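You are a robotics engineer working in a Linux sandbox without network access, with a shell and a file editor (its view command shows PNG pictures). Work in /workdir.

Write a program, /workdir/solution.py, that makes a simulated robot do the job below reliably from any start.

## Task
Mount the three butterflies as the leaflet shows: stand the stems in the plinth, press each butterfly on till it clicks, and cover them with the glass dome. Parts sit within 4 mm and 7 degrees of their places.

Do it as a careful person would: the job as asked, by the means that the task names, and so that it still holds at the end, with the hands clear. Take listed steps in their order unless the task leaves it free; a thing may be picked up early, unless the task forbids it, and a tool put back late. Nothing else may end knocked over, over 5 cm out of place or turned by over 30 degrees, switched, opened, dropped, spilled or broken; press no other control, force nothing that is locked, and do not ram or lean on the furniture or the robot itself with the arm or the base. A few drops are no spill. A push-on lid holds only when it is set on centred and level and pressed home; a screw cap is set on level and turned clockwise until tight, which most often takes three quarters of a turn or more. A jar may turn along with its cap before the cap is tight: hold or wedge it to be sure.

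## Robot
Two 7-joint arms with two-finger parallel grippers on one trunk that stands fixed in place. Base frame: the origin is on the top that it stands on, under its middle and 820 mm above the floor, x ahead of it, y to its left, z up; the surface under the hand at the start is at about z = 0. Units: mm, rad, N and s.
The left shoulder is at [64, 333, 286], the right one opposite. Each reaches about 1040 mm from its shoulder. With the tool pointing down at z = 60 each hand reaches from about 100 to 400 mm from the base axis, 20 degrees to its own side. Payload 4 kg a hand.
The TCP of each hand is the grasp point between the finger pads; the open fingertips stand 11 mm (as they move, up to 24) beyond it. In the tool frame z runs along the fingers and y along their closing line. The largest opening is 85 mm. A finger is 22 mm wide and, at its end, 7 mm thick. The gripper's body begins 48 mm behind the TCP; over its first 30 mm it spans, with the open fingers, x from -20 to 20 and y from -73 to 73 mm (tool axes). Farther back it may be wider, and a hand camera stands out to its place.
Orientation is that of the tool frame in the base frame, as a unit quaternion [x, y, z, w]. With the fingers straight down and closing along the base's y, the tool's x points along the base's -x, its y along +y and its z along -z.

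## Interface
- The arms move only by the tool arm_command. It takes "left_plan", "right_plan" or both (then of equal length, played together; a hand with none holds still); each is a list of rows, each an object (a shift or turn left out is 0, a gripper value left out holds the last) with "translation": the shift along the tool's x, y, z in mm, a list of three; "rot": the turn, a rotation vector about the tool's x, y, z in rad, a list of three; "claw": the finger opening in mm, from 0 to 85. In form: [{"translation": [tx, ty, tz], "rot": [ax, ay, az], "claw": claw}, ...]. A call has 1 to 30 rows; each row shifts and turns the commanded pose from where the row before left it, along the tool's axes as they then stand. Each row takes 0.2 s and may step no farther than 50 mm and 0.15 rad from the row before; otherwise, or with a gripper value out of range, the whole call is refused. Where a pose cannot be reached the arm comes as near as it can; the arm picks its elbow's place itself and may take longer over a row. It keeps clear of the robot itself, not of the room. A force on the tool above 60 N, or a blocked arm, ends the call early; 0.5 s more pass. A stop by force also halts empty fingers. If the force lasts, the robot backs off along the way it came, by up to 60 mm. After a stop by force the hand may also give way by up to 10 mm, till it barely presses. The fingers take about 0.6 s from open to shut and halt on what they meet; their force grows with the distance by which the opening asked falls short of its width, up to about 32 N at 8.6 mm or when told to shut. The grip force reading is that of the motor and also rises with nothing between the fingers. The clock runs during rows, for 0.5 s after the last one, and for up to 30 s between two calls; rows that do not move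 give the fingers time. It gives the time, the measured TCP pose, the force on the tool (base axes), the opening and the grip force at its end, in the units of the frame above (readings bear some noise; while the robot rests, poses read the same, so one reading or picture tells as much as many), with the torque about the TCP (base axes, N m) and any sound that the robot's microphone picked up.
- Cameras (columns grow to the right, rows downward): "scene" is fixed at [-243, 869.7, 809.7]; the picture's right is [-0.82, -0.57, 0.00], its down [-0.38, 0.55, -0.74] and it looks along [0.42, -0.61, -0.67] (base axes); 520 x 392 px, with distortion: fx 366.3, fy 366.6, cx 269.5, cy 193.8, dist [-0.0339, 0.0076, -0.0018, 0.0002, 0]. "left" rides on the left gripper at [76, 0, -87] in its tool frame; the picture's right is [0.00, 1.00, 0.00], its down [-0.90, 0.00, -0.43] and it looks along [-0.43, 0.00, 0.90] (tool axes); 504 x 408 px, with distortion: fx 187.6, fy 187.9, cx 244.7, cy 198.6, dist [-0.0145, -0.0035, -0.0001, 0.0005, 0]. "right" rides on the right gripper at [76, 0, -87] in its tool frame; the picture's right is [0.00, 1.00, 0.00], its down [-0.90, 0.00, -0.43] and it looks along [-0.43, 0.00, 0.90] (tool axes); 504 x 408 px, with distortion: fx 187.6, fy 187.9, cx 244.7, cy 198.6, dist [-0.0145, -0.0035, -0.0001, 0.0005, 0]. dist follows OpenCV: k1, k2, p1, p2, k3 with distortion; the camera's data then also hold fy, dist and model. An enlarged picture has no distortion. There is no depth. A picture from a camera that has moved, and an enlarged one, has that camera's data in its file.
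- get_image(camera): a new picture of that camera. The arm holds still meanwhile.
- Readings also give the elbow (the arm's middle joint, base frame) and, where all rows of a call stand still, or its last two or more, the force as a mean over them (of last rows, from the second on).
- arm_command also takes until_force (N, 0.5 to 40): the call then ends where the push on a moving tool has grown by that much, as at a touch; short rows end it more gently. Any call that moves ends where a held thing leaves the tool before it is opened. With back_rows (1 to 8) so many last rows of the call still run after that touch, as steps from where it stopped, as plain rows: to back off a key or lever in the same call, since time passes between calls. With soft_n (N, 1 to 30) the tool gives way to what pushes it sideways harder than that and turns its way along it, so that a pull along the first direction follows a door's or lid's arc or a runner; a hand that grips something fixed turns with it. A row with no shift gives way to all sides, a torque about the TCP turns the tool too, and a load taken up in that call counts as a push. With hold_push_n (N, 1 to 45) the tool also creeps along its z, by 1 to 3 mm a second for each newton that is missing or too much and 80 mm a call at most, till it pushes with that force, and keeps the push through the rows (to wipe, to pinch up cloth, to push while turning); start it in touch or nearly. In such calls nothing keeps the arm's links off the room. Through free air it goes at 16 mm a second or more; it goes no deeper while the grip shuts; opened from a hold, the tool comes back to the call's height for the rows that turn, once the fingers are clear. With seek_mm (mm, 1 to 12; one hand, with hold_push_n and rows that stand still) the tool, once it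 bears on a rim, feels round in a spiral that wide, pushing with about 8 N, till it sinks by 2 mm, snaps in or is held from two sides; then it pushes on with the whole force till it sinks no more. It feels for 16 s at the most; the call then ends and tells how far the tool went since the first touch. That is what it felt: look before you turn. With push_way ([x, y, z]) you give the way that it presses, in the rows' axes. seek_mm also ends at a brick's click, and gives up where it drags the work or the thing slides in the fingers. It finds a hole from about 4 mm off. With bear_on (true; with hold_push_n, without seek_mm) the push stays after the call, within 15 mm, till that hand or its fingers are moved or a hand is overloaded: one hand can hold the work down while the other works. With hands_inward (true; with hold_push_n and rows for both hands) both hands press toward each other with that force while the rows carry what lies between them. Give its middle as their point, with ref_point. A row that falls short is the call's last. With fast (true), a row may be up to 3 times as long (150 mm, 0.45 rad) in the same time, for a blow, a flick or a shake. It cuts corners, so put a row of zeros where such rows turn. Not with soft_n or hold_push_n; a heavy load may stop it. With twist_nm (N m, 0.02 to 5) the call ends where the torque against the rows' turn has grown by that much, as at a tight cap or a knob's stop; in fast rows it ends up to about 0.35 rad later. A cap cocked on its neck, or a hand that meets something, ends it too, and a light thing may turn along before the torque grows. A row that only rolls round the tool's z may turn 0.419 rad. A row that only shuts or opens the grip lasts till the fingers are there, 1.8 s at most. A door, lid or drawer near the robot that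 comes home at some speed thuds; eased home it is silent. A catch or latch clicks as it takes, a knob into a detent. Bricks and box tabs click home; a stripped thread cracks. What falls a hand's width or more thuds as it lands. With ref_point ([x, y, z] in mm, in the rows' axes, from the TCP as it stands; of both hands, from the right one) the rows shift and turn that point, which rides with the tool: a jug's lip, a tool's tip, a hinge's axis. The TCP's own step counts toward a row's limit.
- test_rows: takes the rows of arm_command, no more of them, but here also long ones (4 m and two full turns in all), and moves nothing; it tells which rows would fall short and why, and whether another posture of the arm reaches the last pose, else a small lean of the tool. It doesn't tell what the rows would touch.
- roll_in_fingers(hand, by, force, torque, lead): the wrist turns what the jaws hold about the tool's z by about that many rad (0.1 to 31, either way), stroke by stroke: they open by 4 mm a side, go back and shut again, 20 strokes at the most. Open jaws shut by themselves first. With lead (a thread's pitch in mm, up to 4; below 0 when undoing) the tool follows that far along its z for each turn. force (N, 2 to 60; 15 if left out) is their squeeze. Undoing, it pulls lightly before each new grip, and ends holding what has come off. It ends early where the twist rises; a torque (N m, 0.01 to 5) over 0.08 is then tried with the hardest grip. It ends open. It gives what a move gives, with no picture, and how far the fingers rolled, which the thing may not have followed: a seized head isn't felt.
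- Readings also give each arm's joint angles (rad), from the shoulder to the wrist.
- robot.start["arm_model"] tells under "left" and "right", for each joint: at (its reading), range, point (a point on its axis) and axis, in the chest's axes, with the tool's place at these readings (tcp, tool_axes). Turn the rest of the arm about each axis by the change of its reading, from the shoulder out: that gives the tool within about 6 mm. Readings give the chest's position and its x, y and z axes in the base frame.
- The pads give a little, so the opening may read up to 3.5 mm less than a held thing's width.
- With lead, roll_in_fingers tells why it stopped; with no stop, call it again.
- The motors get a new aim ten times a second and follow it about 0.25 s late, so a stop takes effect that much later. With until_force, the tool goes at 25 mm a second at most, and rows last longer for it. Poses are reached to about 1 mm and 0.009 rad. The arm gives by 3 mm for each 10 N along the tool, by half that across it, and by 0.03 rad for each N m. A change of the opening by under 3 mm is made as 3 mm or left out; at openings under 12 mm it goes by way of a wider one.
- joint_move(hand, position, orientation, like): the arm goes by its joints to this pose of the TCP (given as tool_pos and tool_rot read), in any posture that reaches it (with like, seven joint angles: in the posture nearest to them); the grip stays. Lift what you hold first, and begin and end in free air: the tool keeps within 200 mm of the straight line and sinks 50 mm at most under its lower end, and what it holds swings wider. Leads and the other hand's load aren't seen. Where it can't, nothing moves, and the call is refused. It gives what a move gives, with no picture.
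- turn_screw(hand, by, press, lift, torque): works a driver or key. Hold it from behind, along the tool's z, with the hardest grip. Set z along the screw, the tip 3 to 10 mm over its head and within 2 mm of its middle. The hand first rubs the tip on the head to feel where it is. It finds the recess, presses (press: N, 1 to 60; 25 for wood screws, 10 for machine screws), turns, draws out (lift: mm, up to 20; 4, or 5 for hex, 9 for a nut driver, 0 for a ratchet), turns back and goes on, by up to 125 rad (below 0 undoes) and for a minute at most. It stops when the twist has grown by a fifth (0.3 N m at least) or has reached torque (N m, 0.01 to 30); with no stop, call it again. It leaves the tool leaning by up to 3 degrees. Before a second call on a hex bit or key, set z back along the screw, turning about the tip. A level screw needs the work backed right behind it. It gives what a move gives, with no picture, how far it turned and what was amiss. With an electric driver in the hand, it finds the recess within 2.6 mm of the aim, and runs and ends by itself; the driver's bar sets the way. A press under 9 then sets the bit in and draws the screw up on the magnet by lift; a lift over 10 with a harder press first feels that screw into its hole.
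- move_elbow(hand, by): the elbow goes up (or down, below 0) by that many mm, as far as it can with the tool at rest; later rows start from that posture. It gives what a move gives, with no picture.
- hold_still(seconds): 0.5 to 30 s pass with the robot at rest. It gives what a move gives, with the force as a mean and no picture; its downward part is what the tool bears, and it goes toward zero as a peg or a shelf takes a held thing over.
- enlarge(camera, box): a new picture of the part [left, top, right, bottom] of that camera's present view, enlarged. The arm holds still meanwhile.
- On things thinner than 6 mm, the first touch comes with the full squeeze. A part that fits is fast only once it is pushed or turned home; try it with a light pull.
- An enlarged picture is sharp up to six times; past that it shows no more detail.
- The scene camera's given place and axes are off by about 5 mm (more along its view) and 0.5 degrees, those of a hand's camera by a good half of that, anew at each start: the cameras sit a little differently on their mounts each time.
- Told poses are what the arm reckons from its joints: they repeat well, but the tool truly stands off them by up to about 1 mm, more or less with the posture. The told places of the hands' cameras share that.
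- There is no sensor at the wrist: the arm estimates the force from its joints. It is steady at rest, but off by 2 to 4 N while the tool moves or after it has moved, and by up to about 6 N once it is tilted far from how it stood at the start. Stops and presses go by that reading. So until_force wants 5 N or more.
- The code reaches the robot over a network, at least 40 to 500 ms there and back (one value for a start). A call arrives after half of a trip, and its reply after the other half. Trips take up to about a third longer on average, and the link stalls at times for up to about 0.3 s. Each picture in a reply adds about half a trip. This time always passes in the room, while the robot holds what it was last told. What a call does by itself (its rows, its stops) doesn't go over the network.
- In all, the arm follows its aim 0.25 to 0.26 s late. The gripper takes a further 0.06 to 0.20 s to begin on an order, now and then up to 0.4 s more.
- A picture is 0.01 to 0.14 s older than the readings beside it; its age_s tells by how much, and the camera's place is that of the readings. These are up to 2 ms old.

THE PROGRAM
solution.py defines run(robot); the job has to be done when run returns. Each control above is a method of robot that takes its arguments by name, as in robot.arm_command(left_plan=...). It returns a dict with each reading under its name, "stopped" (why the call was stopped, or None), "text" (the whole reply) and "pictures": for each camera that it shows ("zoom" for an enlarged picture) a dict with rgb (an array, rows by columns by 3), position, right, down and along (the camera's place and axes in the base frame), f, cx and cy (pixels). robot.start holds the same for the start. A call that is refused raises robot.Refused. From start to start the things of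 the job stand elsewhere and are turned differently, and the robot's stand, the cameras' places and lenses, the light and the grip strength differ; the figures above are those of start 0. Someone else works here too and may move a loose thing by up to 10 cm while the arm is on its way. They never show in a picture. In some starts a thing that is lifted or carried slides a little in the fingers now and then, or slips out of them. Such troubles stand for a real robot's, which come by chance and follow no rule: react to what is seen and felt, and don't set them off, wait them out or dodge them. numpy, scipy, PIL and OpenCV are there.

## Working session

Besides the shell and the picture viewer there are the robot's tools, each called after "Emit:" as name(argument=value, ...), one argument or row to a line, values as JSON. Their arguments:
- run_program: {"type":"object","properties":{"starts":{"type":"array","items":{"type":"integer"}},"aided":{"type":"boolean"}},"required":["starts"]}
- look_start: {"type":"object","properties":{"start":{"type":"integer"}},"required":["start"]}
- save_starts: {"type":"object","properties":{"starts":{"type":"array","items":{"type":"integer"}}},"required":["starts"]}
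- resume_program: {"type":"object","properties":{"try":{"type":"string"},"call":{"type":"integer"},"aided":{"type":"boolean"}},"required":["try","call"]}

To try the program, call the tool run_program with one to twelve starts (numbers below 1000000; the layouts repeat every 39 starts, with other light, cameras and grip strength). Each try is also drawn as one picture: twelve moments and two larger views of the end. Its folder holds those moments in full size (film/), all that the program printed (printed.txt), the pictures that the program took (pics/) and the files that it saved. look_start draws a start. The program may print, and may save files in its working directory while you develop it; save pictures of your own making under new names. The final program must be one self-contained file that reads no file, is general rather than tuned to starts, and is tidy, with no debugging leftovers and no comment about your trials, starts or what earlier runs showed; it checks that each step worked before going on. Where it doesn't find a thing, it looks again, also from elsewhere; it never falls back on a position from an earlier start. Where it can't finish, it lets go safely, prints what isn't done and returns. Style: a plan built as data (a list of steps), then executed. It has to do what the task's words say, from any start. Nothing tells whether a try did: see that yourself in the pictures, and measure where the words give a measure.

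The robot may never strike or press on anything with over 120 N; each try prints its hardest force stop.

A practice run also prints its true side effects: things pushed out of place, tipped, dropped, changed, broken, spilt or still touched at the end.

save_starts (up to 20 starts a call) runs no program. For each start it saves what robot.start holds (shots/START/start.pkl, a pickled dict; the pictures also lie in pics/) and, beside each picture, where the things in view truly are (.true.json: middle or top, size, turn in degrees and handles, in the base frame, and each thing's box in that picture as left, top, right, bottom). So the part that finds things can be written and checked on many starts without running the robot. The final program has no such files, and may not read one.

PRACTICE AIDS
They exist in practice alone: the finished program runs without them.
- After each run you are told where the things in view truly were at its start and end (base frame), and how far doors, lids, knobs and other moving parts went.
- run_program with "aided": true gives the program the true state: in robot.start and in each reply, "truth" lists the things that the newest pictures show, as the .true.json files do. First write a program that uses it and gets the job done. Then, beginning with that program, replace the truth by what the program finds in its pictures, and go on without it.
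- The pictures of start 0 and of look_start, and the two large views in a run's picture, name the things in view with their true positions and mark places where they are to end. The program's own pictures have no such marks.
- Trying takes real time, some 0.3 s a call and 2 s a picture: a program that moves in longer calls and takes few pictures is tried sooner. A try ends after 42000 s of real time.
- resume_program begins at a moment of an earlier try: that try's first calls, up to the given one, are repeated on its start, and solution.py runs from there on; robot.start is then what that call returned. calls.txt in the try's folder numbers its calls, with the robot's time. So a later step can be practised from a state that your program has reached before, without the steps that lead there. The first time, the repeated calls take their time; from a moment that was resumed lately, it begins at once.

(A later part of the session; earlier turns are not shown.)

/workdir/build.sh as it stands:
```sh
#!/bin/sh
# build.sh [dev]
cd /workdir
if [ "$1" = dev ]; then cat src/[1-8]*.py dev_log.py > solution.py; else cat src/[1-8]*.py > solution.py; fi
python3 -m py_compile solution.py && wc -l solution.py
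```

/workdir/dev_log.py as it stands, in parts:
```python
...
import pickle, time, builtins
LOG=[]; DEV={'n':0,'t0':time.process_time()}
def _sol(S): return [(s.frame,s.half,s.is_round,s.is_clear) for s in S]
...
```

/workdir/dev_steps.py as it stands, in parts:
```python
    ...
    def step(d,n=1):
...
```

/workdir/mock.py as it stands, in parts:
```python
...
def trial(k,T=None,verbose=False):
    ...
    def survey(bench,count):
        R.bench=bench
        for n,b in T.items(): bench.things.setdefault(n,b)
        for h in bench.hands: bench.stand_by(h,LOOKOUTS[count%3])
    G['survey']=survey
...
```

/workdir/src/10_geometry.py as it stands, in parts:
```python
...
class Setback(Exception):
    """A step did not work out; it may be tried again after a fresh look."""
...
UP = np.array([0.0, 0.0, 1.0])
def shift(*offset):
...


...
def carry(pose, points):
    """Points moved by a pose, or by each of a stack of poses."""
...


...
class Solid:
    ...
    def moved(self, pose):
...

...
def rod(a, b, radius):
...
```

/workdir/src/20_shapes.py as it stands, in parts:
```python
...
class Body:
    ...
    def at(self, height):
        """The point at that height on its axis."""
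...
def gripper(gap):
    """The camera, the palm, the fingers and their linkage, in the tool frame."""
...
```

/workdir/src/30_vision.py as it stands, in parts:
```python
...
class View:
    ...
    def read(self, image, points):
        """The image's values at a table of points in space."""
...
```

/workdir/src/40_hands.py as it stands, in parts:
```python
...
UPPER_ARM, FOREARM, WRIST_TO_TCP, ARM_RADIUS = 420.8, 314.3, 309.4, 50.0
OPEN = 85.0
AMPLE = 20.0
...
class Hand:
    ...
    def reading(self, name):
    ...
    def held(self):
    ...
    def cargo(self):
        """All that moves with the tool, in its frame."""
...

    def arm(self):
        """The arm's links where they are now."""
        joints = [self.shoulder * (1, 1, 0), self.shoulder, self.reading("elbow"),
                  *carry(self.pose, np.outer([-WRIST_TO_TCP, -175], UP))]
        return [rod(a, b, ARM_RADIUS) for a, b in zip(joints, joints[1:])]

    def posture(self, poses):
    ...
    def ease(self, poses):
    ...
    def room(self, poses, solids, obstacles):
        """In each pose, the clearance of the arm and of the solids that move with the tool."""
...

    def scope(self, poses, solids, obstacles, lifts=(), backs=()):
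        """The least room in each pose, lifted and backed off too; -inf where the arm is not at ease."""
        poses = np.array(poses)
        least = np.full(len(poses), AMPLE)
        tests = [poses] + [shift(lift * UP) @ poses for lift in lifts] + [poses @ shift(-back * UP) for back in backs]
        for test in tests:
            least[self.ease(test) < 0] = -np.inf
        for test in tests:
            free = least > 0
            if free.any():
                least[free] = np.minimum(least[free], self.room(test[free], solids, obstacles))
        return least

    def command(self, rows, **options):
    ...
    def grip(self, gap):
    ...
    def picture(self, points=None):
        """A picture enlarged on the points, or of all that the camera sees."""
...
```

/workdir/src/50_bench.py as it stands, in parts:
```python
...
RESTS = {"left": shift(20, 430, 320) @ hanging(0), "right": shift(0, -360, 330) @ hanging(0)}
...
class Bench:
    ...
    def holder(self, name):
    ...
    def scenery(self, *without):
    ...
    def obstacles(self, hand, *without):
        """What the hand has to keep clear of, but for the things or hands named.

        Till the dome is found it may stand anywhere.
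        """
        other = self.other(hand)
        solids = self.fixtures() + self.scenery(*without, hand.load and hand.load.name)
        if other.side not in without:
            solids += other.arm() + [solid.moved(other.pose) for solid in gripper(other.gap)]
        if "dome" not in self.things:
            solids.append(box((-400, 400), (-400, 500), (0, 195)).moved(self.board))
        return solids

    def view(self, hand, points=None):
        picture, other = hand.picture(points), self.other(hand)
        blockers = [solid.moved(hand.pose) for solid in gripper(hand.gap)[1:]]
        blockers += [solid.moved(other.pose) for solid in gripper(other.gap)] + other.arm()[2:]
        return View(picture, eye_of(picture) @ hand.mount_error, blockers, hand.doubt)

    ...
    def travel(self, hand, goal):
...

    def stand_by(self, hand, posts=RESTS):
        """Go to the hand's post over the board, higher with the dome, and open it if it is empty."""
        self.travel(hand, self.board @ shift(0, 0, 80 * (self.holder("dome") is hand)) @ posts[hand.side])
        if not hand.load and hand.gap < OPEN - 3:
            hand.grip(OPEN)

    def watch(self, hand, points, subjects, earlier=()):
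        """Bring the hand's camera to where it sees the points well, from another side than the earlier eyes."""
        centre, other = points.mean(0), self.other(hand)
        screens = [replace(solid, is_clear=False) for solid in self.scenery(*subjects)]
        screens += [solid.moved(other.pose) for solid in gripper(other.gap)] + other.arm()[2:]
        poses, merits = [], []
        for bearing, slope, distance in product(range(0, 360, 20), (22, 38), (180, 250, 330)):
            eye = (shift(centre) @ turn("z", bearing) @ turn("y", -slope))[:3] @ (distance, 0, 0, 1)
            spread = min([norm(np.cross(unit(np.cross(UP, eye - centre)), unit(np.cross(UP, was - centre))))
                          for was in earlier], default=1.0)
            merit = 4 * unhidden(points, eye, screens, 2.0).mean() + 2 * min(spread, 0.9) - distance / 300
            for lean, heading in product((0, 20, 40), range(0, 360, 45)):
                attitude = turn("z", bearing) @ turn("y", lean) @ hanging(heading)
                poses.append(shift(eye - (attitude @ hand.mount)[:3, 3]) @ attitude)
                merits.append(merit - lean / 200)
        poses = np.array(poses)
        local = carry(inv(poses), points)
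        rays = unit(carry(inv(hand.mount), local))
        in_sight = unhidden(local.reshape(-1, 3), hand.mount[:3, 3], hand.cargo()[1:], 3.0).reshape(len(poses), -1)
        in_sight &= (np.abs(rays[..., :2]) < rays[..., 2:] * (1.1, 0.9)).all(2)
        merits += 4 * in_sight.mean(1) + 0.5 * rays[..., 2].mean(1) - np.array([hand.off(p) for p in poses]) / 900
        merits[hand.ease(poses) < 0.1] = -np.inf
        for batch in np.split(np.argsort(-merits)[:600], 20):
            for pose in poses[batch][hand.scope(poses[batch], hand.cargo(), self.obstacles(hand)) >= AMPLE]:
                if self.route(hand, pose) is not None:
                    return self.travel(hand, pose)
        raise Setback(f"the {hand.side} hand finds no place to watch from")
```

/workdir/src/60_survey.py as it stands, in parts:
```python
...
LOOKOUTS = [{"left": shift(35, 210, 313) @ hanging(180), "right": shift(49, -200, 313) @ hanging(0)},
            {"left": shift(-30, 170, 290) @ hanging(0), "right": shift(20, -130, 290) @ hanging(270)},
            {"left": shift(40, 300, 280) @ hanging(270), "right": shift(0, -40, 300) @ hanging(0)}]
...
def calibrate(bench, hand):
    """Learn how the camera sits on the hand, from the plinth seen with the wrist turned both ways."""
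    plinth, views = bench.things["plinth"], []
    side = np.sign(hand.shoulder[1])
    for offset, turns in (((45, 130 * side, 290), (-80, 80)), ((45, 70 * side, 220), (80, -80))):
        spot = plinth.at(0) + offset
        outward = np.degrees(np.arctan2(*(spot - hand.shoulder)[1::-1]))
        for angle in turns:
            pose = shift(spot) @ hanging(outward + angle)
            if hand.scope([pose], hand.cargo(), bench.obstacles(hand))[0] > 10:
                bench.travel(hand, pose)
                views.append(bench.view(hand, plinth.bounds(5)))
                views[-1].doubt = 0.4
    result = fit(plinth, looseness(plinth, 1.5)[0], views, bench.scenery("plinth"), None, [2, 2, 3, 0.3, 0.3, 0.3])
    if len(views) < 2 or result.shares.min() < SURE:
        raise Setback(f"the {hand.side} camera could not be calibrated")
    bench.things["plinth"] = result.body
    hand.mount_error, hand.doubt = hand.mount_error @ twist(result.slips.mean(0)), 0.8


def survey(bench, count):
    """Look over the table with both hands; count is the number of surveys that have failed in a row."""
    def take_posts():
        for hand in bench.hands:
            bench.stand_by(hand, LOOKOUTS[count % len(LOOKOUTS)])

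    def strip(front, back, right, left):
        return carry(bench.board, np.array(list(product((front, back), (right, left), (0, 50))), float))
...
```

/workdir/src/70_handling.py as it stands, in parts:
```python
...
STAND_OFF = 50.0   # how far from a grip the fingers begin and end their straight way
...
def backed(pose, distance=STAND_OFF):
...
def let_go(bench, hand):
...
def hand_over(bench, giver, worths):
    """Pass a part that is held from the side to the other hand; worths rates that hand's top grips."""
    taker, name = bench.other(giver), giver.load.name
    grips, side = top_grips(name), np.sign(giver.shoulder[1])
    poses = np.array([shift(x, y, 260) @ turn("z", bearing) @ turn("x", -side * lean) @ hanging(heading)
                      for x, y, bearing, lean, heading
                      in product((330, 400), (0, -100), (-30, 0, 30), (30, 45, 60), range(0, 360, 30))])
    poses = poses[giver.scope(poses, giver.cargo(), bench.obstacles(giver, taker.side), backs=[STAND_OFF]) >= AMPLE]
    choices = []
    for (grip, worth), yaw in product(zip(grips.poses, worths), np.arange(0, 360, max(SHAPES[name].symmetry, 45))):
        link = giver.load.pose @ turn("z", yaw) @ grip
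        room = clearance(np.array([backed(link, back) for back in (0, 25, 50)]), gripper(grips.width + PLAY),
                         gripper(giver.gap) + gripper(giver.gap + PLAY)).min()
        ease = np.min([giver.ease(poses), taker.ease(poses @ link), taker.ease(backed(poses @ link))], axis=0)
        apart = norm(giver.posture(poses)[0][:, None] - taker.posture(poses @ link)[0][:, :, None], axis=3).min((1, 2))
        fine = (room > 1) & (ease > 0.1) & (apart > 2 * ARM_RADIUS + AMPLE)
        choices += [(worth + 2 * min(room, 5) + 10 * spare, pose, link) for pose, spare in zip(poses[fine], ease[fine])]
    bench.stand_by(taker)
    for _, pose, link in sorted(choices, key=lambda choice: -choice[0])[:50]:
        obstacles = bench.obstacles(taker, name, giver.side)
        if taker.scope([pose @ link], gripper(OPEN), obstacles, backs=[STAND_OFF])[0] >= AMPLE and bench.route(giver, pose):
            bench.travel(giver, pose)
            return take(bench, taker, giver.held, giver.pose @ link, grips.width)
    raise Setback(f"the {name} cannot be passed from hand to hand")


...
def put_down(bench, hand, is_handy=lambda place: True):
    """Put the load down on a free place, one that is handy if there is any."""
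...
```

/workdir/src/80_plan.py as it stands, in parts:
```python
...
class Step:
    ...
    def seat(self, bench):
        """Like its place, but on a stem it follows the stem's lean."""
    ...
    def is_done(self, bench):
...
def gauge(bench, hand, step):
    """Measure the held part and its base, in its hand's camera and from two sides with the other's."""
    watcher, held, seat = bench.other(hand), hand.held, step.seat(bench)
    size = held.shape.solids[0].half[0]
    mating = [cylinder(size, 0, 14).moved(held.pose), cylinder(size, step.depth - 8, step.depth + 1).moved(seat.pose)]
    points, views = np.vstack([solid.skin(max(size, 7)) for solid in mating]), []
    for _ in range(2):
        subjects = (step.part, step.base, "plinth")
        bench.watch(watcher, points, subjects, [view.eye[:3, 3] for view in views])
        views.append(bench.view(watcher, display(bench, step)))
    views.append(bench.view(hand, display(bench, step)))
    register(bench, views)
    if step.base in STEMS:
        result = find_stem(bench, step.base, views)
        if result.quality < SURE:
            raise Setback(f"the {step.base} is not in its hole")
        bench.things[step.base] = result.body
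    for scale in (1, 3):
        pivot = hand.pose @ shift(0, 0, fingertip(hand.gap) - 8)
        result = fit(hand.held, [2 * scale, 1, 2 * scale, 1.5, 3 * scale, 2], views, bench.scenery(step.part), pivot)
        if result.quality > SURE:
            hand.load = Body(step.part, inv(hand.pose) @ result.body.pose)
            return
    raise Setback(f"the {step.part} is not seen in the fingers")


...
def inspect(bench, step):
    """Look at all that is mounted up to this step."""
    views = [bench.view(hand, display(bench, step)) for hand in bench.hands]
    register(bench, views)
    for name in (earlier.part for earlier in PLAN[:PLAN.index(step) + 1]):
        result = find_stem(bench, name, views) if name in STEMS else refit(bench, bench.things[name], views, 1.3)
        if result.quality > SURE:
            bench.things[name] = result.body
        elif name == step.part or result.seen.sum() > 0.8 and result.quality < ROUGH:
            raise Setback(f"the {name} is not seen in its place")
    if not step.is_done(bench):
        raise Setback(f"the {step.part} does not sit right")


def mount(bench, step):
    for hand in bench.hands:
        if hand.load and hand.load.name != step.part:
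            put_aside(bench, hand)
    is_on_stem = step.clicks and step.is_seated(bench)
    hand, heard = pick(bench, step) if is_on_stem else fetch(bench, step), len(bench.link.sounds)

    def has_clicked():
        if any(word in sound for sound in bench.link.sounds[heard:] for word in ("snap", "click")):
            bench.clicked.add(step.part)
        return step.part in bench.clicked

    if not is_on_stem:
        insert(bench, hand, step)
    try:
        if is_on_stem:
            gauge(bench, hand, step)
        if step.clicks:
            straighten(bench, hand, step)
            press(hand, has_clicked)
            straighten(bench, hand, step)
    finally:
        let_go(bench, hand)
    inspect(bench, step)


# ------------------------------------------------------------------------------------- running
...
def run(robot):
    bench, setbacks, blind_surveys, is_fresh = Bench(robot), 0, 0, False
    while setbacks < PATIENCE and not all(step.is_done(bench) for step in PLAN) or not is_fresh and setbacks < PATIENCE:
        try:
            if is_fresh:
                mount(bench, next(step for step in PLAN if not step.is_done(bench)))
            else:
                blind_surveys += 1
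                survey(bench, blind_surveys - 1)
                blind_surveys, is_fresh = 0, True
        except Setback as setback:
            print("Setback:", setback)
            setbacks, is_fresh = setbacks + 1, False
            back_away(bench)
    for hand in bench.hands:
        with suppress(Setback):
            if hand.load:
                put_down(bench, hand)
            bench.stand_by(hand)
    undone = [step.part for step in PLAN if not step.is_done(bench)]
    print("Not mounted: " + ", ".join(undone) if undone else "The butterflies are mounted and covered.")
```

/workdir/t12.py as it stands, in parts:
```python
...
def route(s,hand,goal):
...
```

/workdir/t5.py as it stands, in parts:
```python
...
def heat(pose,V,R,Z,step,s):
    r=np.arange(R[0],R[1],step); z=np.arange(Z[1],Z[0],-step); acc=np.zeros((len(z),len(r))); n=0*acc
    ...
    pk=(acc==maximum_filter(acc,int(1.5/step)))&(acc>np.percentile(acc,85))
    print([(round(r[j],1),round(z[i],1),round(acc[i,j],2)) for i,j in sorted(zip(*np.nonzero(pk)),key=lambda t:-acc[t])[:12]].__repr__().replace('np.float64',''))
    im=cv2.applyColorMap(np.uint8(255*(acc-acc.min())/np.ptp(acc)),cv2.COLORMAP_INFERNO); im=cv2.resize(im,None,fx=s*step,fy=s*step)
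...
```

```bash
cd /workdir && python3 - <<'E'
s=open('src/50_bench.py').read()
s=s.replace('''    def stand_by(self, hand, posts=RESTS):
        """Go to the hand's post over the board, higher with the dome, and open it if it is empty."""
        self.travel(hand, self.board @ shift(0, 0, 80 * (self.holder("dome") is hand)) @ posts[hand.side])
        if not hand.load and hand.gap < OPEN - 3:
            hand.grip(OPEN)
''','''    def stand_by(self, *hands, posts=RESTS):
        """Send hands to their posts, higher with the dome, and open those that are empty."""
        goals = {hand: self.board @ shift(0, 0, 80 * (self.holder("dome") is hand)) @ posts[hand.side] for hand in hands}
        if len(hands) > 1 and self.route(hands[0], goals[hands[0]]) is None:
            hands = hands[::-1]
        for hand in hands:
            self.travel(hand, goals[hand])
            if not hand.load and hand.gap < OPEN - 3:
                hand.grip(OPEN)
''')
s=s.replace('''    def watch(self, hand, points, subjects, earlier=()):
        """Bring the hand's camera to where it sees the points well, from another side than the earlier eyes."""
        centre, other = points.mean(0), self.other(hand)
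        screens = [replace(solid, is_clear=False) for solid in self.scenery(*subjects)]
        screens += [solid.moved(other.pose) for solid in gripper(other.gap)] + other.arm()[2:]
''','''    def watch(self, hand, points, subjects, earlier, moves):
        """Bring the hand's camera to where it sees the points well, from another side than the earlier eyes.

        It leaves the other hand room for these moves.
        """
        centre, other = points.mean(0), self.other(hand).limb()
        screens = [replace(solid, is_clear=False) for solid in self.scenery(*subjects)] + other
        obstacles = self.obstacles(hand) + [solid.moved(shift(move)) for move in moves for solid in other]
''')
s=s.replace("hand.scope(poses[batch], hand.cargo(), self.obstacles(hand)) >= AMPLE","hand.scope(poses[batch], hand.cargo(), obstacles) >= AMPLE")
s=s.replace("            solids += other.arm() + [solid.moved(other.pose) for solid in gripper(other.gap)]\n","            solids += other.limb()\n")
s=s.replace('''        picture, other = hand.picture(points), self.other(hand)
        blockers = [solid.moved(hand.pose) for solid in gripper(hand.gap)[1:]]
        blockers += [solid.moved(other.pose) for solid in gripper(other.gap)] + other.arm()[2:]
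''','''        picture = hand.picture(points)
        blockers = [solid.moved(hand.pose) for solid in gripper(hand.gap)[1:]] + self.other(hand).limb()
''')
open('src/50_bench.py','w').write(s)
s=open('src/40_hands.py').read()
s=s.replace('''    def arm(self):
        """The arm's links where they are now."""
        joints = [self.shoulder * (1, 1, 0), self.shoulder, self.reading("elbow"),
                  *carry(self.pose, np.outer([-WRIST_TO_TCP, -175], UP))]
        return [rod(a, b, ARM_RADIUS) for a, b in zip(joints, joints[1:])]
''','''    def limb(self):
        """The arm's links and its gripper, where they are now."""
        pose = self.pose
        joints = [self.shoulder * (1, 1, 0), self.shoulder, self.reading("elbow"),
                  *carry(pose, np.outer([-WRIST_TO_TCP, -175], UP))]
        return [rod(a, b, ARM_RADIUS) for a, b in zip(joints, joints[1:])] + [
            solid.moved(pose) for solid in gripper(self.gap)]
''')
s=s.replace('''    def scope(self, poses, solids, obstacles, lifts=(), backs=()):
        """The least room in each pose, lifted and backed off too; -inf where the arm is not at ease."""
        poses = np.array(poses)
        least = np.full(len(poses), AMPLE)
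        tests = [poses] + [shift(lift * UP) @ poses for lift in lifts] + [poses @ shift(-back * UP) for back in backs]
        for test in tests:
            least[self.ease(test) < 0] = -np.inf
        for test in tests:
            free = least > 0
            if free.any():
                least[free] = np.minimum(least[free], self.room(test[free], solids, obstacles))
        return least
''','''    def is_free(self, poses, solids, obstacles):
        """For each pose, whether the arm is at ease there and has ample room."""
        return (self.ease(poses) > 0) & (self.room(poses, solids, obstacles) >= AMPLE)
''')
open('src/40_hands.py','w').write(s)
s=open('src/50_bench.py').read()
s=s.replace("hand.scope(poses[batch], hand.cargo(), obstacles) >= AMPLE","hand.is_free(poses[batch], hand.cargo(), obstacles)")
open('src/50_bench.py','w').write(s)
s=open('src/60_survey.py').read()
s=s.replace("hand.scope([pose], hand.cargo(), bench.obstacles(hand))[0] > 10","hand.is_free(pose[None], hand.cargo(), bench.obstacles(hand))[0]")
s=s.replace('''    def take_posts():
        for hand in bench.hands:
            bench.stand_by(hand, LOOKOUTS[count % len(LOOKOUTS)])

''','')
s=s.replace("    take_posts()\n    whole","    posts = LOOKOUTS[count % len(LOOKOUTS)]\n    bench.stand_by(*bench.hands, posts=posts)\n    whole")
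s=s.replace("        take_posts()\n","        bench.stand_by(*bench.hands, posts=posts)\n")
open('src/60_survey.py','w').write(s)
s=open('src/70_handling.py').read()
s=s.replace("""    poses = poses[giver.scope(poses, giver.cargo(), bench.obstacles(giver, taker.side), backs=[STAND_OFF]) >= AMPLE]
""","""    poses = poses[giver.is_free(poses, giver.cargo(), bench.obstacles(giver, taker.side))]
    poses = poses[giver.ease(backed(poses)) > 0]
""")
s=s.replace("""taker.scope([pose @ link], gripper(OPEN), obstacles, backs=[STAND_OFF])[0] >= AMPLE and""","""taker.is_free((pose @ link)[None], gripper(OPEN), obstacles)[0] and""")
open('src/70_handling.py','w').write(s)
s=open('src/80_plan.py').read()
s=s.replace('''    for _ in range(2):
        subjects = (step.part, step.base, "plinth")
        bench.watch(watcher, points, subjects, [view.eye[:3, 3] for view in views])
''','''    down, back = seat.at(0) - held.at(0), -STAND_OFF * hand.pose[:3, 2]
    for _ in range(2):
        bench.watch(watcher, points, (step.part, step.base, "plinth"), [view.eye[:3, 3] for view in views],
                    (down / 2, down, down + back))
''')
s=s.replace('''    if not step.is_done(bench):
        raise Setback(f"the {step.part} does not sit right")
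''','''    if not step.is_done(bench):
        raise Setback(f"the {step.part} does not sit right")
''')
s=s.replace('''        let_go(bench, hand)
    inspect(bench, step)
''','''        let_go(bench, hand)
    inspect(bench, step)
    bench.stand_by(bench.other(hand))
''')
s=s.replace('''            if hand.load:
                put_down(bench, hand)
            bench.stand_by(hand)
''','''            if hand.load:
                put_down(bench, hand)
    with suppress(Setback):
        bench.stand_by(*bench.hands)
''')
open('src/80_plan.py','w').write(s)
s=open('mock.py').read()
s=s.replace("for h in bench.hands: bench.stand_by(h,LOOKOUTS[count%3])","bench.stand_by(*bench.hands,posts=LOOKOUTS[count%3])")
open('mock.py','w').write(s)
E
./build.sh; (python3 t12.py 0 1 > o1.txt 2>&1 & python3 t12.py 2 3 > o2.txt 2>&1; wait; cat o1.txt o2.txt) | sed 's/np.float64//g' | cut -c1-400
```

```text
1416 solution.py
0 [ 275. -250.] r:long(10) l:medium(0) l:short(10) r:yellow(30) r:dome(0) put_down l:orange(4) hand_over r:orange(58) l:blue(20) r:dome(10) OK calls 153 rows 1280 ease -0.06 cpu 29
1 [ 275. -250.] r:long(10) l:medium(0) l:short(0) r:yellow(30) l:orange(20) [Setback: neither hand can get at the blue butterfly] [Setback: neither hand can get at the blue butterfly] [Not mounted: blue butterfly, dome] calls 97 rows 800 ease 0.03 cpu 18
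2 [ 275. -250.] r:long(10) l:medium(0) l:short(0) r:yellow(30) l:orange(20) [Setback: neither hand can get at the blue butterfly] [Setback: neither hand can get at the blue butterfly] [Not mounted: blue butterfly, dome] calls 99 rows 815 ease 0.03 cpu 19
3 [ 275. -250.] r:long(10) l:medium(0) l:short(0) r:yellow(30) l:orange(20) l:blue(20) r:dome(10) OK calls 128 rows 1030 ease 0.03 cpu 25
```

```bash
cd /workdir && sed -i "s/^LOG=\[\]; DEV={'n':0,/LOG=[]; DEV={'pad':25,'n':0,/" dev_log.py && ./build.sh dev
```

```text
1459 solution.py
```

Emit:
run_program(
  starts=[3],
  aided=true,
)

```text
start 3: the program ran to its end; ended at 524 s after 331 calls; force stops 0; side effects: none; picture: runs/016_start3/film.png
truly, at the start (base frame, mm): long brass stem middle [315.0, -203.0, 65.0], turned -90.0 degrees; medium brass stem middle [239.0, -203.0, 50.0], turned -90.0 degrees; short brass stem middle [277.0, -203.0, 35.0], turned -90.0 degrees; glass dome middle [229.0, -84.0, 98.0], turned 13.0 degrees; blue enamel butterfly middle [213.0, -421.0, 38.0], turned -90.0 degrees; orange enamel butterfly middle [297.0, -421.0, 38.0], turned -90.0 degrees; yellow enamel butterfly middle [255.0, -421.0, 38.0], turned -90.0 degrees; battery charger plug middle [618.0, -505.0, 260.0], turned -90.0 degrees; curling wand plug middle [618.0, -440.0, 260.0], turned -90.0 degrees; wax warmer plug middle [618.0, 50.0, 260.0], turned -90.0 degrees; oil diffuser plug middle [618.0, -640.0, 260.0], turned -90.0 degrees; nail lamp plug middle [618.0, -150.0, 260.0], turned -90.0 degrees; toothbrush charger plug middle [618.0, -350.0, 260.0], turned -90.0 degrees; curling wand cord middle [500.0, -447.0, 49.0]; battery charger cord middle [599.0, -489.0, 86.0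]; lavender oil bottle pump middle [349.0, -715.0, 157.0], slid to -0.0 (shut 0.0, open 14.0)
truly, at the end (base frame, mm): long brass stem middle [296.0, -306.0, 67.0], turned -89.0 degrees; medium brass stem middle [265.0, -288.0, 52.0], turned -89.0 degrees; short brass stem middle [265.0, -325.0, 37.0], turned -15.0 degrees; glass dome middle [277.0, -306.0, 114.0], turned 16.0 degrees; blue enamel butterfly middle [296.0, -306.0, 131.0], turned -89.0 degrees; orange enamel butterfly middle [265.0, -288.0, 101.0], turned -89.0 degrees; yellow enamel butterfly middle [265.0, -325.0, 71.0], turned -88.0 degrees; lavender oil bottle pump middle [349.0, -715.0, 157.0], slid to -0.0 (shut 0.0, open 14.0); hair dryer switch middle [313.0, 263.0, 48.0], turned to -0.0 degrees (shut 0.0, open 50.0); roller heater lid middle [484.0, 215.0, 102.0], turned to -0.0 degrees (shut 0.0, open 95.0); hair dryer middle [295.0, 230.0, 36.0], turned -90.0 degrees; lavender oil bottle middle [355.0, -715.0, 67.0], turned -90.0 degrees; curling wand switch middle [235.0, -530.0, 44.0], turned to -0.0 degrees (shut 0.0, open 50.0); perfume bottle middle [524.0, -603.0, 510.0], turned -91.0 degrees; curling wand middle [240.0, -630.0, 18.0], turned -90.0 degrees; roller heater switch middle [415.0, 140.0, 28.0], turned to -0.0 degrees (shut 0.0, open 50.0)
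truly, parts that move: lavender oil bottle pump slides from 0 (shut) to 14 (open) mm: -0 at the start, -0 to -0 on the way, -0 at the end; oil diffuser lid turns from 0 (shut) to 100 (open) degrees: -0 at the start, -0 to -0 on the way, -0 at the end; wax heat dial turns from 0 (shut) to 140 (open) degrees: 0 at the start, 0 to 0 on the way, 0 at the end; curling wand switch turns from 0 (shut) to 50 (open) degrees: -0 at the start, -0 to -0 on the way, -0 at the end; ring box lid turns from 0 (shut) to 115 (open) degrees: -0 at the start, -0 to -0 on the way, -0 at the end; nail lamp button slides from 0 (shut) to 3 (open) mm: -0 at the start, -0 to -0 on the way, -0 at the end; hair dryer switch turns from 0 (shut) to 50 (open) degrees: -0 at the start, -0 to -0 on the way, -0 at the end; roller heater lid turns from 0 (shut) to 95 (open) degrees: -0 at the start, -0 to -0 on the way, -0 at the end
...................................................................................
......................................................................................................................................................
......................................................................................................................................................
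......................................................................................................................................................
......................................................................................................................................................
......................................................................................................................................................
......................................................................................................................................................
......................................................................................................................................................
......................................................................................................................................................
......................................................................................................................................................
......................................................................................................................................................
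......................................................................................................................................................
......................................................................................................................................................
......................................................................................................................................................
......................................................................................................................................................
......................................................................................................................................................
......................................................................................................................................................
```

```bash
cd /workdir && cat > sh.sh <<'E'
#!/bin/sh
# sh.sh run from to : the log without travel calls
grep -v '^\.\.\.' runs/$1*/printed.txt | sed -n "${2:-1},${3:-9999}p" | sed 's/stopped in row \([0-9]*\) ([a-z]* hand): the force on the tool changed by as much as was asked.*/TOUCH \1/; s/ butterfly//; s/ q7 [-0-9.]*//; s/  */ /g; s/{.until_force.: \([0-9]*\)}/uf\1/' | cut -c1-200
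E
chmod +x sh.sh; grep -n "Setback\|mounted\|cpu" runs/016_start3/printed.txt; ./sh.sh 016 | grep -n "take" | head -1; ./sh.sh 016 | grep -v " find \| calibrate " | awk '/^F/||/uf/||/snap/||/Setback/' | cut -c1-170
```

```text
211:Setback: the left hand has no free way
233:Setback: the left hand has no free way
317:The butterflies are mounted and covered.
318:cpu 53 pics 134
57:F52 take long stem [ 315.5 -203.2 12.5] tilt 0.1 yaw -0.0 q 0.85 sh [0.91 0.8 ] seen [0.89 0.93] pics [36, 37] moved 0.8 err [ 0.5 -0.1 0. ] tilt 0
F52 take long stem [ 315.5 -203.2 12.5] tilt 0.1 yaw -0.0 q 0.85 sh [0.91 0.8 ] seen [0.89 0.93] pics [36, 37] moved 0.8 err [ 0.5 -0.1 0. ] tilt 0
 #57 r rows 9 uf10 [318.8, -201.3, 120.8] F[0.9, 0.2, 1.3] gap 16.4 
F53 register plinth [ 274.9 -306.7 8. ] tilt 0.0 yaw -0.0 q 0.91 sh [0.91 0.9 0.92] seen [0.99 0.97 0.94] pics [38, 39, 40] moved 0.9 err [-0.1 -0.7 -0. ] tilt 0
F54 gauge long stem [ 295.8 -306.9 45.9] tilt 0.2 yaw 0.3 q 0.84 sh [0.84 0.83 0.85] seen [0.75 0.76 0.75] pics [38, 39, 40] moved 1.0 err [-0.2 -0.7 0.4] tilt 0
 #74 r rows 14 uf7 [300.6, -305.0, 122.7] F[-0.8, -0.2, 1.5] gap 5.6 TOUCH 14
F55 register plinth [ 275. -306.7 8.1] tilt 0.0 yaw 0.0 q 0.86 sh [0.9 0.82] seen [0.88 0.89] pics [41, 42] moved 0.1 err [ 0. -0.7 0.1] tilt 0
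F56 find_stem long stem [ 295.8 -306.4 14.5] tilt 3.5 yaw -0.0 q 0.85 sh [0.84 0.85] seen [0.85 0.94] pics [41, 42] moved 1.0 err [-0. -0.7 -0.1] tilt 4
F57 take medium stem [ 239. -203.7 12.4] tilt 0.1 yaw -0.0 q 0.82 sh [0.83 0.82] seen [0.94 0.86] pics [43, 44] moved 0.4 err [ 0. -0.7 -0.1] tilt 0
 #88 l rows 9 uf10 [239.5, -203.7, 89.8] F[0.3, 0.6, 1.6] gap 15.6 
F58 register plinth [ 275.1 -306.4 8.1] tilt 0.0 yaw 0.0 q 0.89 sh [0.87 0.86 0.94] seen [0.88 0.91 0.8 ] pics [45, 46, 47] moved 0.3 err [ 0.1 -0.4 0.1] tilt 0
F59 gauge medium stem [ 264.2 -287.2 45.6] tilt 0.2 yaw 0.1 q 0.81 sh [0.78 0.86 0.78] seen [0.66 0.67 0.62] pics [45, 46, 47] moved 1.0 err [ 0.1 -0.3 0.1] tilt 0
 #101 l rows 14 uf7 [265.2, -289.0, 92.1] F[0.4, 0.8, 2.6] gap 6.0 TOUCH 14
F60 register plinth [ 275.1 -306.7 8.1] tilt 0.0 yaw -0.1 q 0.88 sh [0.93 0.84] seen [0.74 0.83] pics [48, 49] moved 0.2 err [ 0.1 -0.7 0.1] tilt 0
F61 find_stem long stem [ 295.9 -306.4 14.4] tilt 3.4 yaw -0.1 q 0.77 sh [0.7 0.86] seen [1. 0.85] pics [48, 49] moved 1.0 err [ 0.1 -0.7 -0.2] tilt 4
F62 find_stem medium stem [ 264.8 -288.2 14.1] tilt 0.2 yaw -0.1 q 0.87 sh [0.83 0.91] seen [0.94 0.81] pics [48, 49] moved 0.3 err [-0.4 -0.1 -0.4] tilt 0
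F63 take short stem [ 277.1 -203.7 12.9] tilt 0.5 yaw -0.0 q 0.78 sh [0.79 0.76] seen [0.92 0.81] pics [50, 51] moved 0.7 err [ 0.2 -0.8 0.4] tilt 0
 #113 l rows 9 uf10 [277.7, -204.3, 71.5] F[1.5, 0.5, 2.0] gap 16.8 
F64 register plinth [ 275. -306.2 8.1] tilt 0.0 yaw 0.2 q 0.85 sh [0.83 0.83 0.89] seen [0.77 0.81 0.67] pics [52, 53, 54] moved 0.5 err [ 0. -0.2 0.1] tilt 0
F65 gauge short stem [ 264.4 -324.7 45.8] tilt 0.6 yaw 74.7 q 0.73 sh [0.76 0.83 0.52] seen [0.58 0.68 0.44] pics [52, 53, 54] moved 1.3 err [0.2 0.2 0.3] tilt 1
 #129 l rows 14 uf7 [265.2, -324.2, 73.9] F[0.3, 1.0, 2.2] gap 6.0 TOUCH 14
F66 register plinth [ 274.9 -306.3 8.1] tilt 0.0 yaw 0.7 q 0.84 sh [0.89 0.8 ] seen [0.62 0.73] pics [55, 56] moved 0.1 err [-0.1 -0.3 0.1] tilt 0
F67 find_stem long stem [ 295.6 -306. 14.7] tilt 3.5 yaw 0.6 q 0.83 sh [0.82 0.87] seen [1. 0.53] pics [55, 56] moved 1.3 err [-0. -0.3 0.1] tilt 4
F68 find_stem medium stem [ 264.5 -287.8 14.2] tilt 0.2 yaw 0.7 q 0.83 sh [0.78 0.88] seen [1. 0.81] pics [55, 56] moved 0.5 err [-0.6 0.3 -0.3] tilt 0
F69 find_stem short stem [ 264.8 -324.7 14.2] tilt 0.2 yaw 0.7 q 0.82 sh [0.79 0.86] seen [0.9 0.74] pics [55, 56] moved 0.2 err [-0.3 -0.6 -0.3] tilt 0
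F70 take yellow [ 255.5 -424.4 17.8] tilt 2.4 yaw -0.0 q 0.77 sh [0. 0.77] seen [0. 1.] pics [57, 58] moved 2.4 err [ 0.3 -2.5 1.8] tilt 0
 #144 r rows 9 uf10 [255.8, -434.4, 58.1] F[-2.5, 1.1, 3.0] gap 14.4 
F71 register plinth [ 275.2 -306.6 8.2] tilt 0.0 yaw 1.8 q 0.78 sh [0.73 0.84 0.79] seen [0.73 0.68 0.68] pics [59, 60, 61] moved 0.5 err [ 0.2 -0.6 0.2] tilt 0
F72 find_stem short stem [ 264.9 -325.2 14.2] tilt 0.5 yaw 1.8 q 0.71 sh [0.69 0.73 0.72] seen [0.72 0.77 0.77] pics [59, 60, 61] moved 0.4 err [-0.1 -1. -0.3] tilt 0
F73 gauge yellow [ 264. -322.4 72.1] tilt 1.6 yaw 0.8 q 0.77 sh [0.74 0.77 0.79] seen [0.5 0.59 0.74] pics [59, 60, 61] moved 1.7 err [-0. -0.1 0.1] tilt 2
 #158 r rows 9 uf7 [265.6, -338.3, 90.5] F[1.0, -0.7, 2.8] gap 4.8 TOUCH 9
F74 register plinth [ 275.5 -306.7 8.2] tilt 0.0 yaw -0.0 q 0.80 sh [0.81 0.79] seen [0.67 0.66] pics [62, 63] moved 0.3 err [ 0.5 -0.7 0.2] tilt 0
F75 find_stem long stem [ 296.2 -306.6 14.7] tilt 3.3 yaw -0.1 q 0.80 sh [0.77 0.83] seen [0.9 0.68] pics [62, 63] moved 1.1 err [ 0.5 -0.7 0.1] tilt 4
F76 find_stem medium stem [ 264.9 -288.4 14.1] tilt 0.3 yaw -0.0 q 0.78 sh [0.82 0.73] seen [0.85 0.63] pics [62, 63] moved 0.3 err [-0.2 -0.2 -0.4] tilt 0
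F77 find_stem short stem [ 265.4 -325.1 14.5] tilt 0.1 yaw -0.0 q 0.75 sh [0.76 0.73] seen [0.48 0.47] pics [62, 63] moved 0.6 err [ 0.5 -1.1 0. ] tilt 0
F78 inspect yellow [ 265.5 -325. 49.1] tilt 0.5 yaw 1.7 q 0.79 sh [0.74 0.84] seen [0.88 1. ] pics [62, 63] moved 0.6 err [ 0.5 -0.8 0.1] tilt 0
F79 take orange [ 297.1 -422.5 19. ] tilt 0.8 yaw -0.1 q 0.68 sh [0.74 0.61] seen [1. 1.] pics [64, 65] moved 2.5 err [-0. -1.3 3. ] tilt 0
 #174 l rows 9 uf10 [296.5, -414.3, 59.3] F[0.7, 1.7, 1.7] gap 14.8 
F80 register plinth [ 275.5 -306.3 8.3] tilt 0.0 yaw 1.0 q 0.84 sh [0.84 0.8 0.9 ] seen [0.61 0.71 0.47] pics [66, 67, 68] moved 0.4 err [ 0.5 -0.3 0.3] tilt 0
F81 find_stem medium stem [ 265.1 -287.7 14.5] tilt 0.4 yaw 1.0 q 0.82 sh [0.83 0.86 0.72] seen [0.81 0.8 0.45] pics [66, 67, 68] moved 0.6 err [-0.2 -0.9 -0. ] tilt 0
F82 gauge orange [ 264.7 -286. 98.6] tilt 1.0 yaw 0.2 q 0.67 sh [0.78 0.7 0.54] seen [0.59 0.56 0.62] pics [66, 67, 68] moved 3.7 err [-0.1 -0.4 0.6] tilt 1
 #190 l rows 9 uf7 [264.4, -282.6, 124.9] F[0.1, 1.6, 1.6] gap 4.8 TOUCH 9
 #198 l rows 1 [264.8, -284.1, 123.0] F[0.1, 4.2, 12.0] gap 4.8 snap
F83 register plinth [ 275.6 -306.6 8.3] tilt 0.0 yaw 0.7 q 0.83 sh [0.89 0.79] seen [0.54 0.73] pics [69, 70] moved 0.3 err [ 0.6 -0.6 0.3] tilt 0
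F84 find_stem long stem [ 296.6 -306.1 14.9] tilt 3.6 yaw 0.6 q 0.68 sh [0.62 0.81] seen [1. 0.52] pics [69, 70] moved 1.3 err [ 0.3 -0.9 0.3] tilt 4
F85 find_stem medium stem [ 265.6 -288.8 14.6] tilt 0.5 yaw 0.7 q 0.78 sh [0.64 0.86] seen [0.38 0.63] pics [69, 70] moved 0.7 err [ 0.3 -1. 0.1] tilt 0
F86 find_stem short stem [ 265.5 -325.6 14.4] tilt 1.2 yaw 0.7 q 0.81 sh [0.79 0.83] seen [0.4 0.46] pics [69, 70] moved 0.4 err [ 0.6 -1.1 -0.1] tilt 0
F87 inspect yellow [ 265.5 -325.1 49.2] tilt 0.2 yaw 2.1 q 0.75 sh [0.72 0.78] seen [0.85 1. ] pics [69, 70] moved 0.3 err [ 0.4 -1.1 0.2] tilt 0
F88 inspect orange [ 265.3 -288.8 79.1] tilt 0.2 yaw 0.7 q 0.76 sh [0.8 0.72] seen [1. 1.] pics [69, 70] moved 1.0 err [ 0.3 -0.8 0.1] tilt 0
Setback: the left hand has no free way
F98 take blue [ 213.6 -421.8 15.9] tilt 0.4 yaw -0.1 q 0.71 sh [0.74 0.67] seen [0.96 0.99] pics [95, 96] moved 0.6 err [-0.5 -0.7 -0.1] tilt 0
 #240 l rows 9 uf10 [213.4, -413.2, 56.6] F[-0.2, 1.4, 2.4] gap 14.8 
Setback: the left hand has no free way
F107 register plinth [ 275.5 -306.4 8.2] tilt 0.0 yaw 2.2 q 0.85 sh [0.83 0.85 0.88] seen [0.64 0.65 0.46] pics [119, 120, 121] moved 0.6 err [ 0.5 -0.4 0.2] tilt 0
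F108 find_stem long stem [ 296.3 -305.5 14.5] tilt 3.8 yaw 2.1 q 0.78 sh [0.83 0.81 0.68] seen [0.87 0.45 0.56] pics [119, 120, 121] moved 1.3 err [ 0.5 -0.2 -0.1] tilt 4
F109 gauge blue [ 302.4 -310.8 132.2] tilt 4.0 yaw 1.7 q 0.71 sh [0.81 0.8 0.48] seen [0.83 0.56 0.6 ] pics [119, 120, 121] moved 0.5 err [-0.9 -0.2 0.1] tilt 4
 #282 l rows 9 uf7 [301.6, -305.1, 152.1] F[-0.7, 1.9, 2.3] gap 4.8 TOUCH 9
 #288 l rows 1 [295.7, -300.8, 150.3] F[0.3, 1.6, 10.0] gap 4.8 snap
F110 register plinth [ 275.6 -306.8 8.2] tilt 0.0 yaw 1.9 q 0.88 sh [0.93 0.85] seen [0.49 0.64] pics [122, 123] moved 0.3 err [ 0.6 -0.8 0.2] tilt 0
F111 find_stem long stem [ 297.1 -306.2 14.3] tilt 2.0 yaw 2.0 q 0.69 sh [0.61 0.8 ] seen [0.42 0.3 ] pics [122, 123] moved 0.7 err [-0.4 -1.3 -0.2] tilt 0
F112 find_stem medium stem [ 265.4 -289.1 14.4] tilt 0.4 yaw 1.9 q 0.74 sh [0.63 0.84] seen [0.65 0.63] pics [122, 123] moved 0.9 err [ 0.5 -0.9 -0.1] tilt 0
F113 find_stem short stem [ 265.4 -325.2 14.5] tilt 0.7 yaw 1.9 q 0.73 sh [0.62 0.84] seen [0.51 0.47] pics [122, 123] moved 0.2 err [ 0.7 -0.2 -0. ] tilt 0
F114 inspect yellow [ 265.5 -325.2 49. ] tilt 0.1 yaw 2.1 q 0.71 sh [0.65 0.76] seen [0.94 1. ] pics [122, 123] moved 0.5 err [ 0.5 -0.2 0. ] tilt 0
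F115 inspect orange [ 265.4 -288.8 78.9] tilt 0.4 yaw 0.9 q 0.70 sh [0.58 0.79] seen [0.76 1. ] pics [122, 123] moved 0.9 err [ 0.3 -0.9 -0.1] tilt 0
F116 inspect blue [ 295.9 -306.8 109.3] tilt 0.3 yaw 1.3 q 0.72 sh [0.7 0.73] seen [1. 1.] pics [122, 123] moved 1.1 err [-0.2 -0.8 0.3] tilt 0
F117 take dome [229.2 -84.4 6.7] tilt 0.2 yaw 0.0 q 0.68 sh [0.68 0.68] seen [0.92 0.98] pics [124, 125] moved 1.1 err [-0.2 -0.4 -1.8] tilt 0
 #304 r rows 9 uf10 [233.1, -84.4, 193.1] F[0.6, -1.6, 0.2] gap 34.4 
F118 register plinth [ 275.7 -306.6 8.1] tilt 0.0 yaw 1.8 q 0.76 sh [0.76 0.75 0.77] seen [0.67 0.65 0.54] pics [126, 127, 128] moved 0.3 err [ 0.7 -0.6 0.1] tilt 0
F119 gauge dome [ 274.9 -307.3 173.2] tilt 0.4 yaw 1.4 q 0.69 sh [0.87 0.75 0.54] seen [0.57 0.56 0.9 ] pics [126, 127, 128] moved 1.9 err [-0.4 -0.9 0.7] tilt 0
F120 register plinth [ 275.6 -306.5 8.1] tilt 0.0 yaw 2.2 q 0.67 sh [0.63 0.75 0.64] seen [0.69 0.62 0.5 ] pics [129, 130, 131] moved 0.2 err [ 0.6 -0.5 0.1] tilt 0
F121 gauge dome [ 275.9 -308.2 47.1] tilt 0.3 yaw 1.4 q 0.57 sh [0.51 0.62 0.58] seen [0.56 0.57 0.78] pics [129, 130, 131] moved 1.2 err [-1.3 -0.7 -1.4] tilt 0
 #324 r rows 9 uf7 [281.8, -306.0, 209.3] F[-0.5, 1.4, -0.9] gap 23.2 TOUCH 9
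F122 register plinth [ 275.8 -306.4 8.1] tilt 0.0 yaw 2.5 q 0.70 sh [0.73 0.65] seen [0.63 0.51] pics [132, 133] moved 0.3 err [ 0.8 -0.4 0.1] tilt 0
F123 find_stem long stem [ 296.5 -306.3 14.4] tilt 0.0 yaw 2.5 q 0.62 sh [0.65 0.58] seen [0.72 0.7 ] pics [132, 133] moved 1.0 err [ 0.5 -0.3 -0.1] tilt 0
F124 find_stem medium stem [ 265. -288.8 13.8] tilt 0.6 yaw 2.5 q 0.67 sh [0.71 0.62] seen [0.63 0.5 ] pics [132, 133] moved 0.7 err [ 0.3 -0.6 -0.7] tilt 0
F125 find_stem short stem [ 266. -324.7 14.6] tilt 0.2 yaw 2.5 q 0.55 sh [0.55 0.55] seen [0.26 0.48] pics [132, 133] moved 0.5 err [1. 0.2 0.1] tilt 0
F126 inspect yellow [ 265.3 -324.9 48.4] tilt 0.4 yaw 2.2 q 0.78 sh [0.8 0.69] seen [0.74 0.2 ] pics [132, 133] moved 0.7 err [ 0.4 0.2 -0.6] tilt 0
F127 inspect orange [ 265.7 -288.4 78.6] tilt 0.8 yaw 0.9 q 0.66 sh [0.68 0.65] seen [0.47 0.71] pics [132, 133] moved 0.4 err [ 0.4 -0.5 -0.4] tilt 0
F128 inspect blue [ 296.3 -306.4 108.8] tilt 0.4 yaw 1.8 q 0.60 sh [0.64 0.55] seen [1. 1.] pics [132, 133] moved 0.8 err [ 0.2 -0.3 -0.2] tilt 0
F129 inspect dome [ 276.1 -306.2 23.8] tilt 0.1 yaw 2.1 q 0.66 sh [0.69 0.63] seen [0.57 0.84] pics [132, 133] moved 1.0 err [-0.7 -0.1 -0.7] tilt 0
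```

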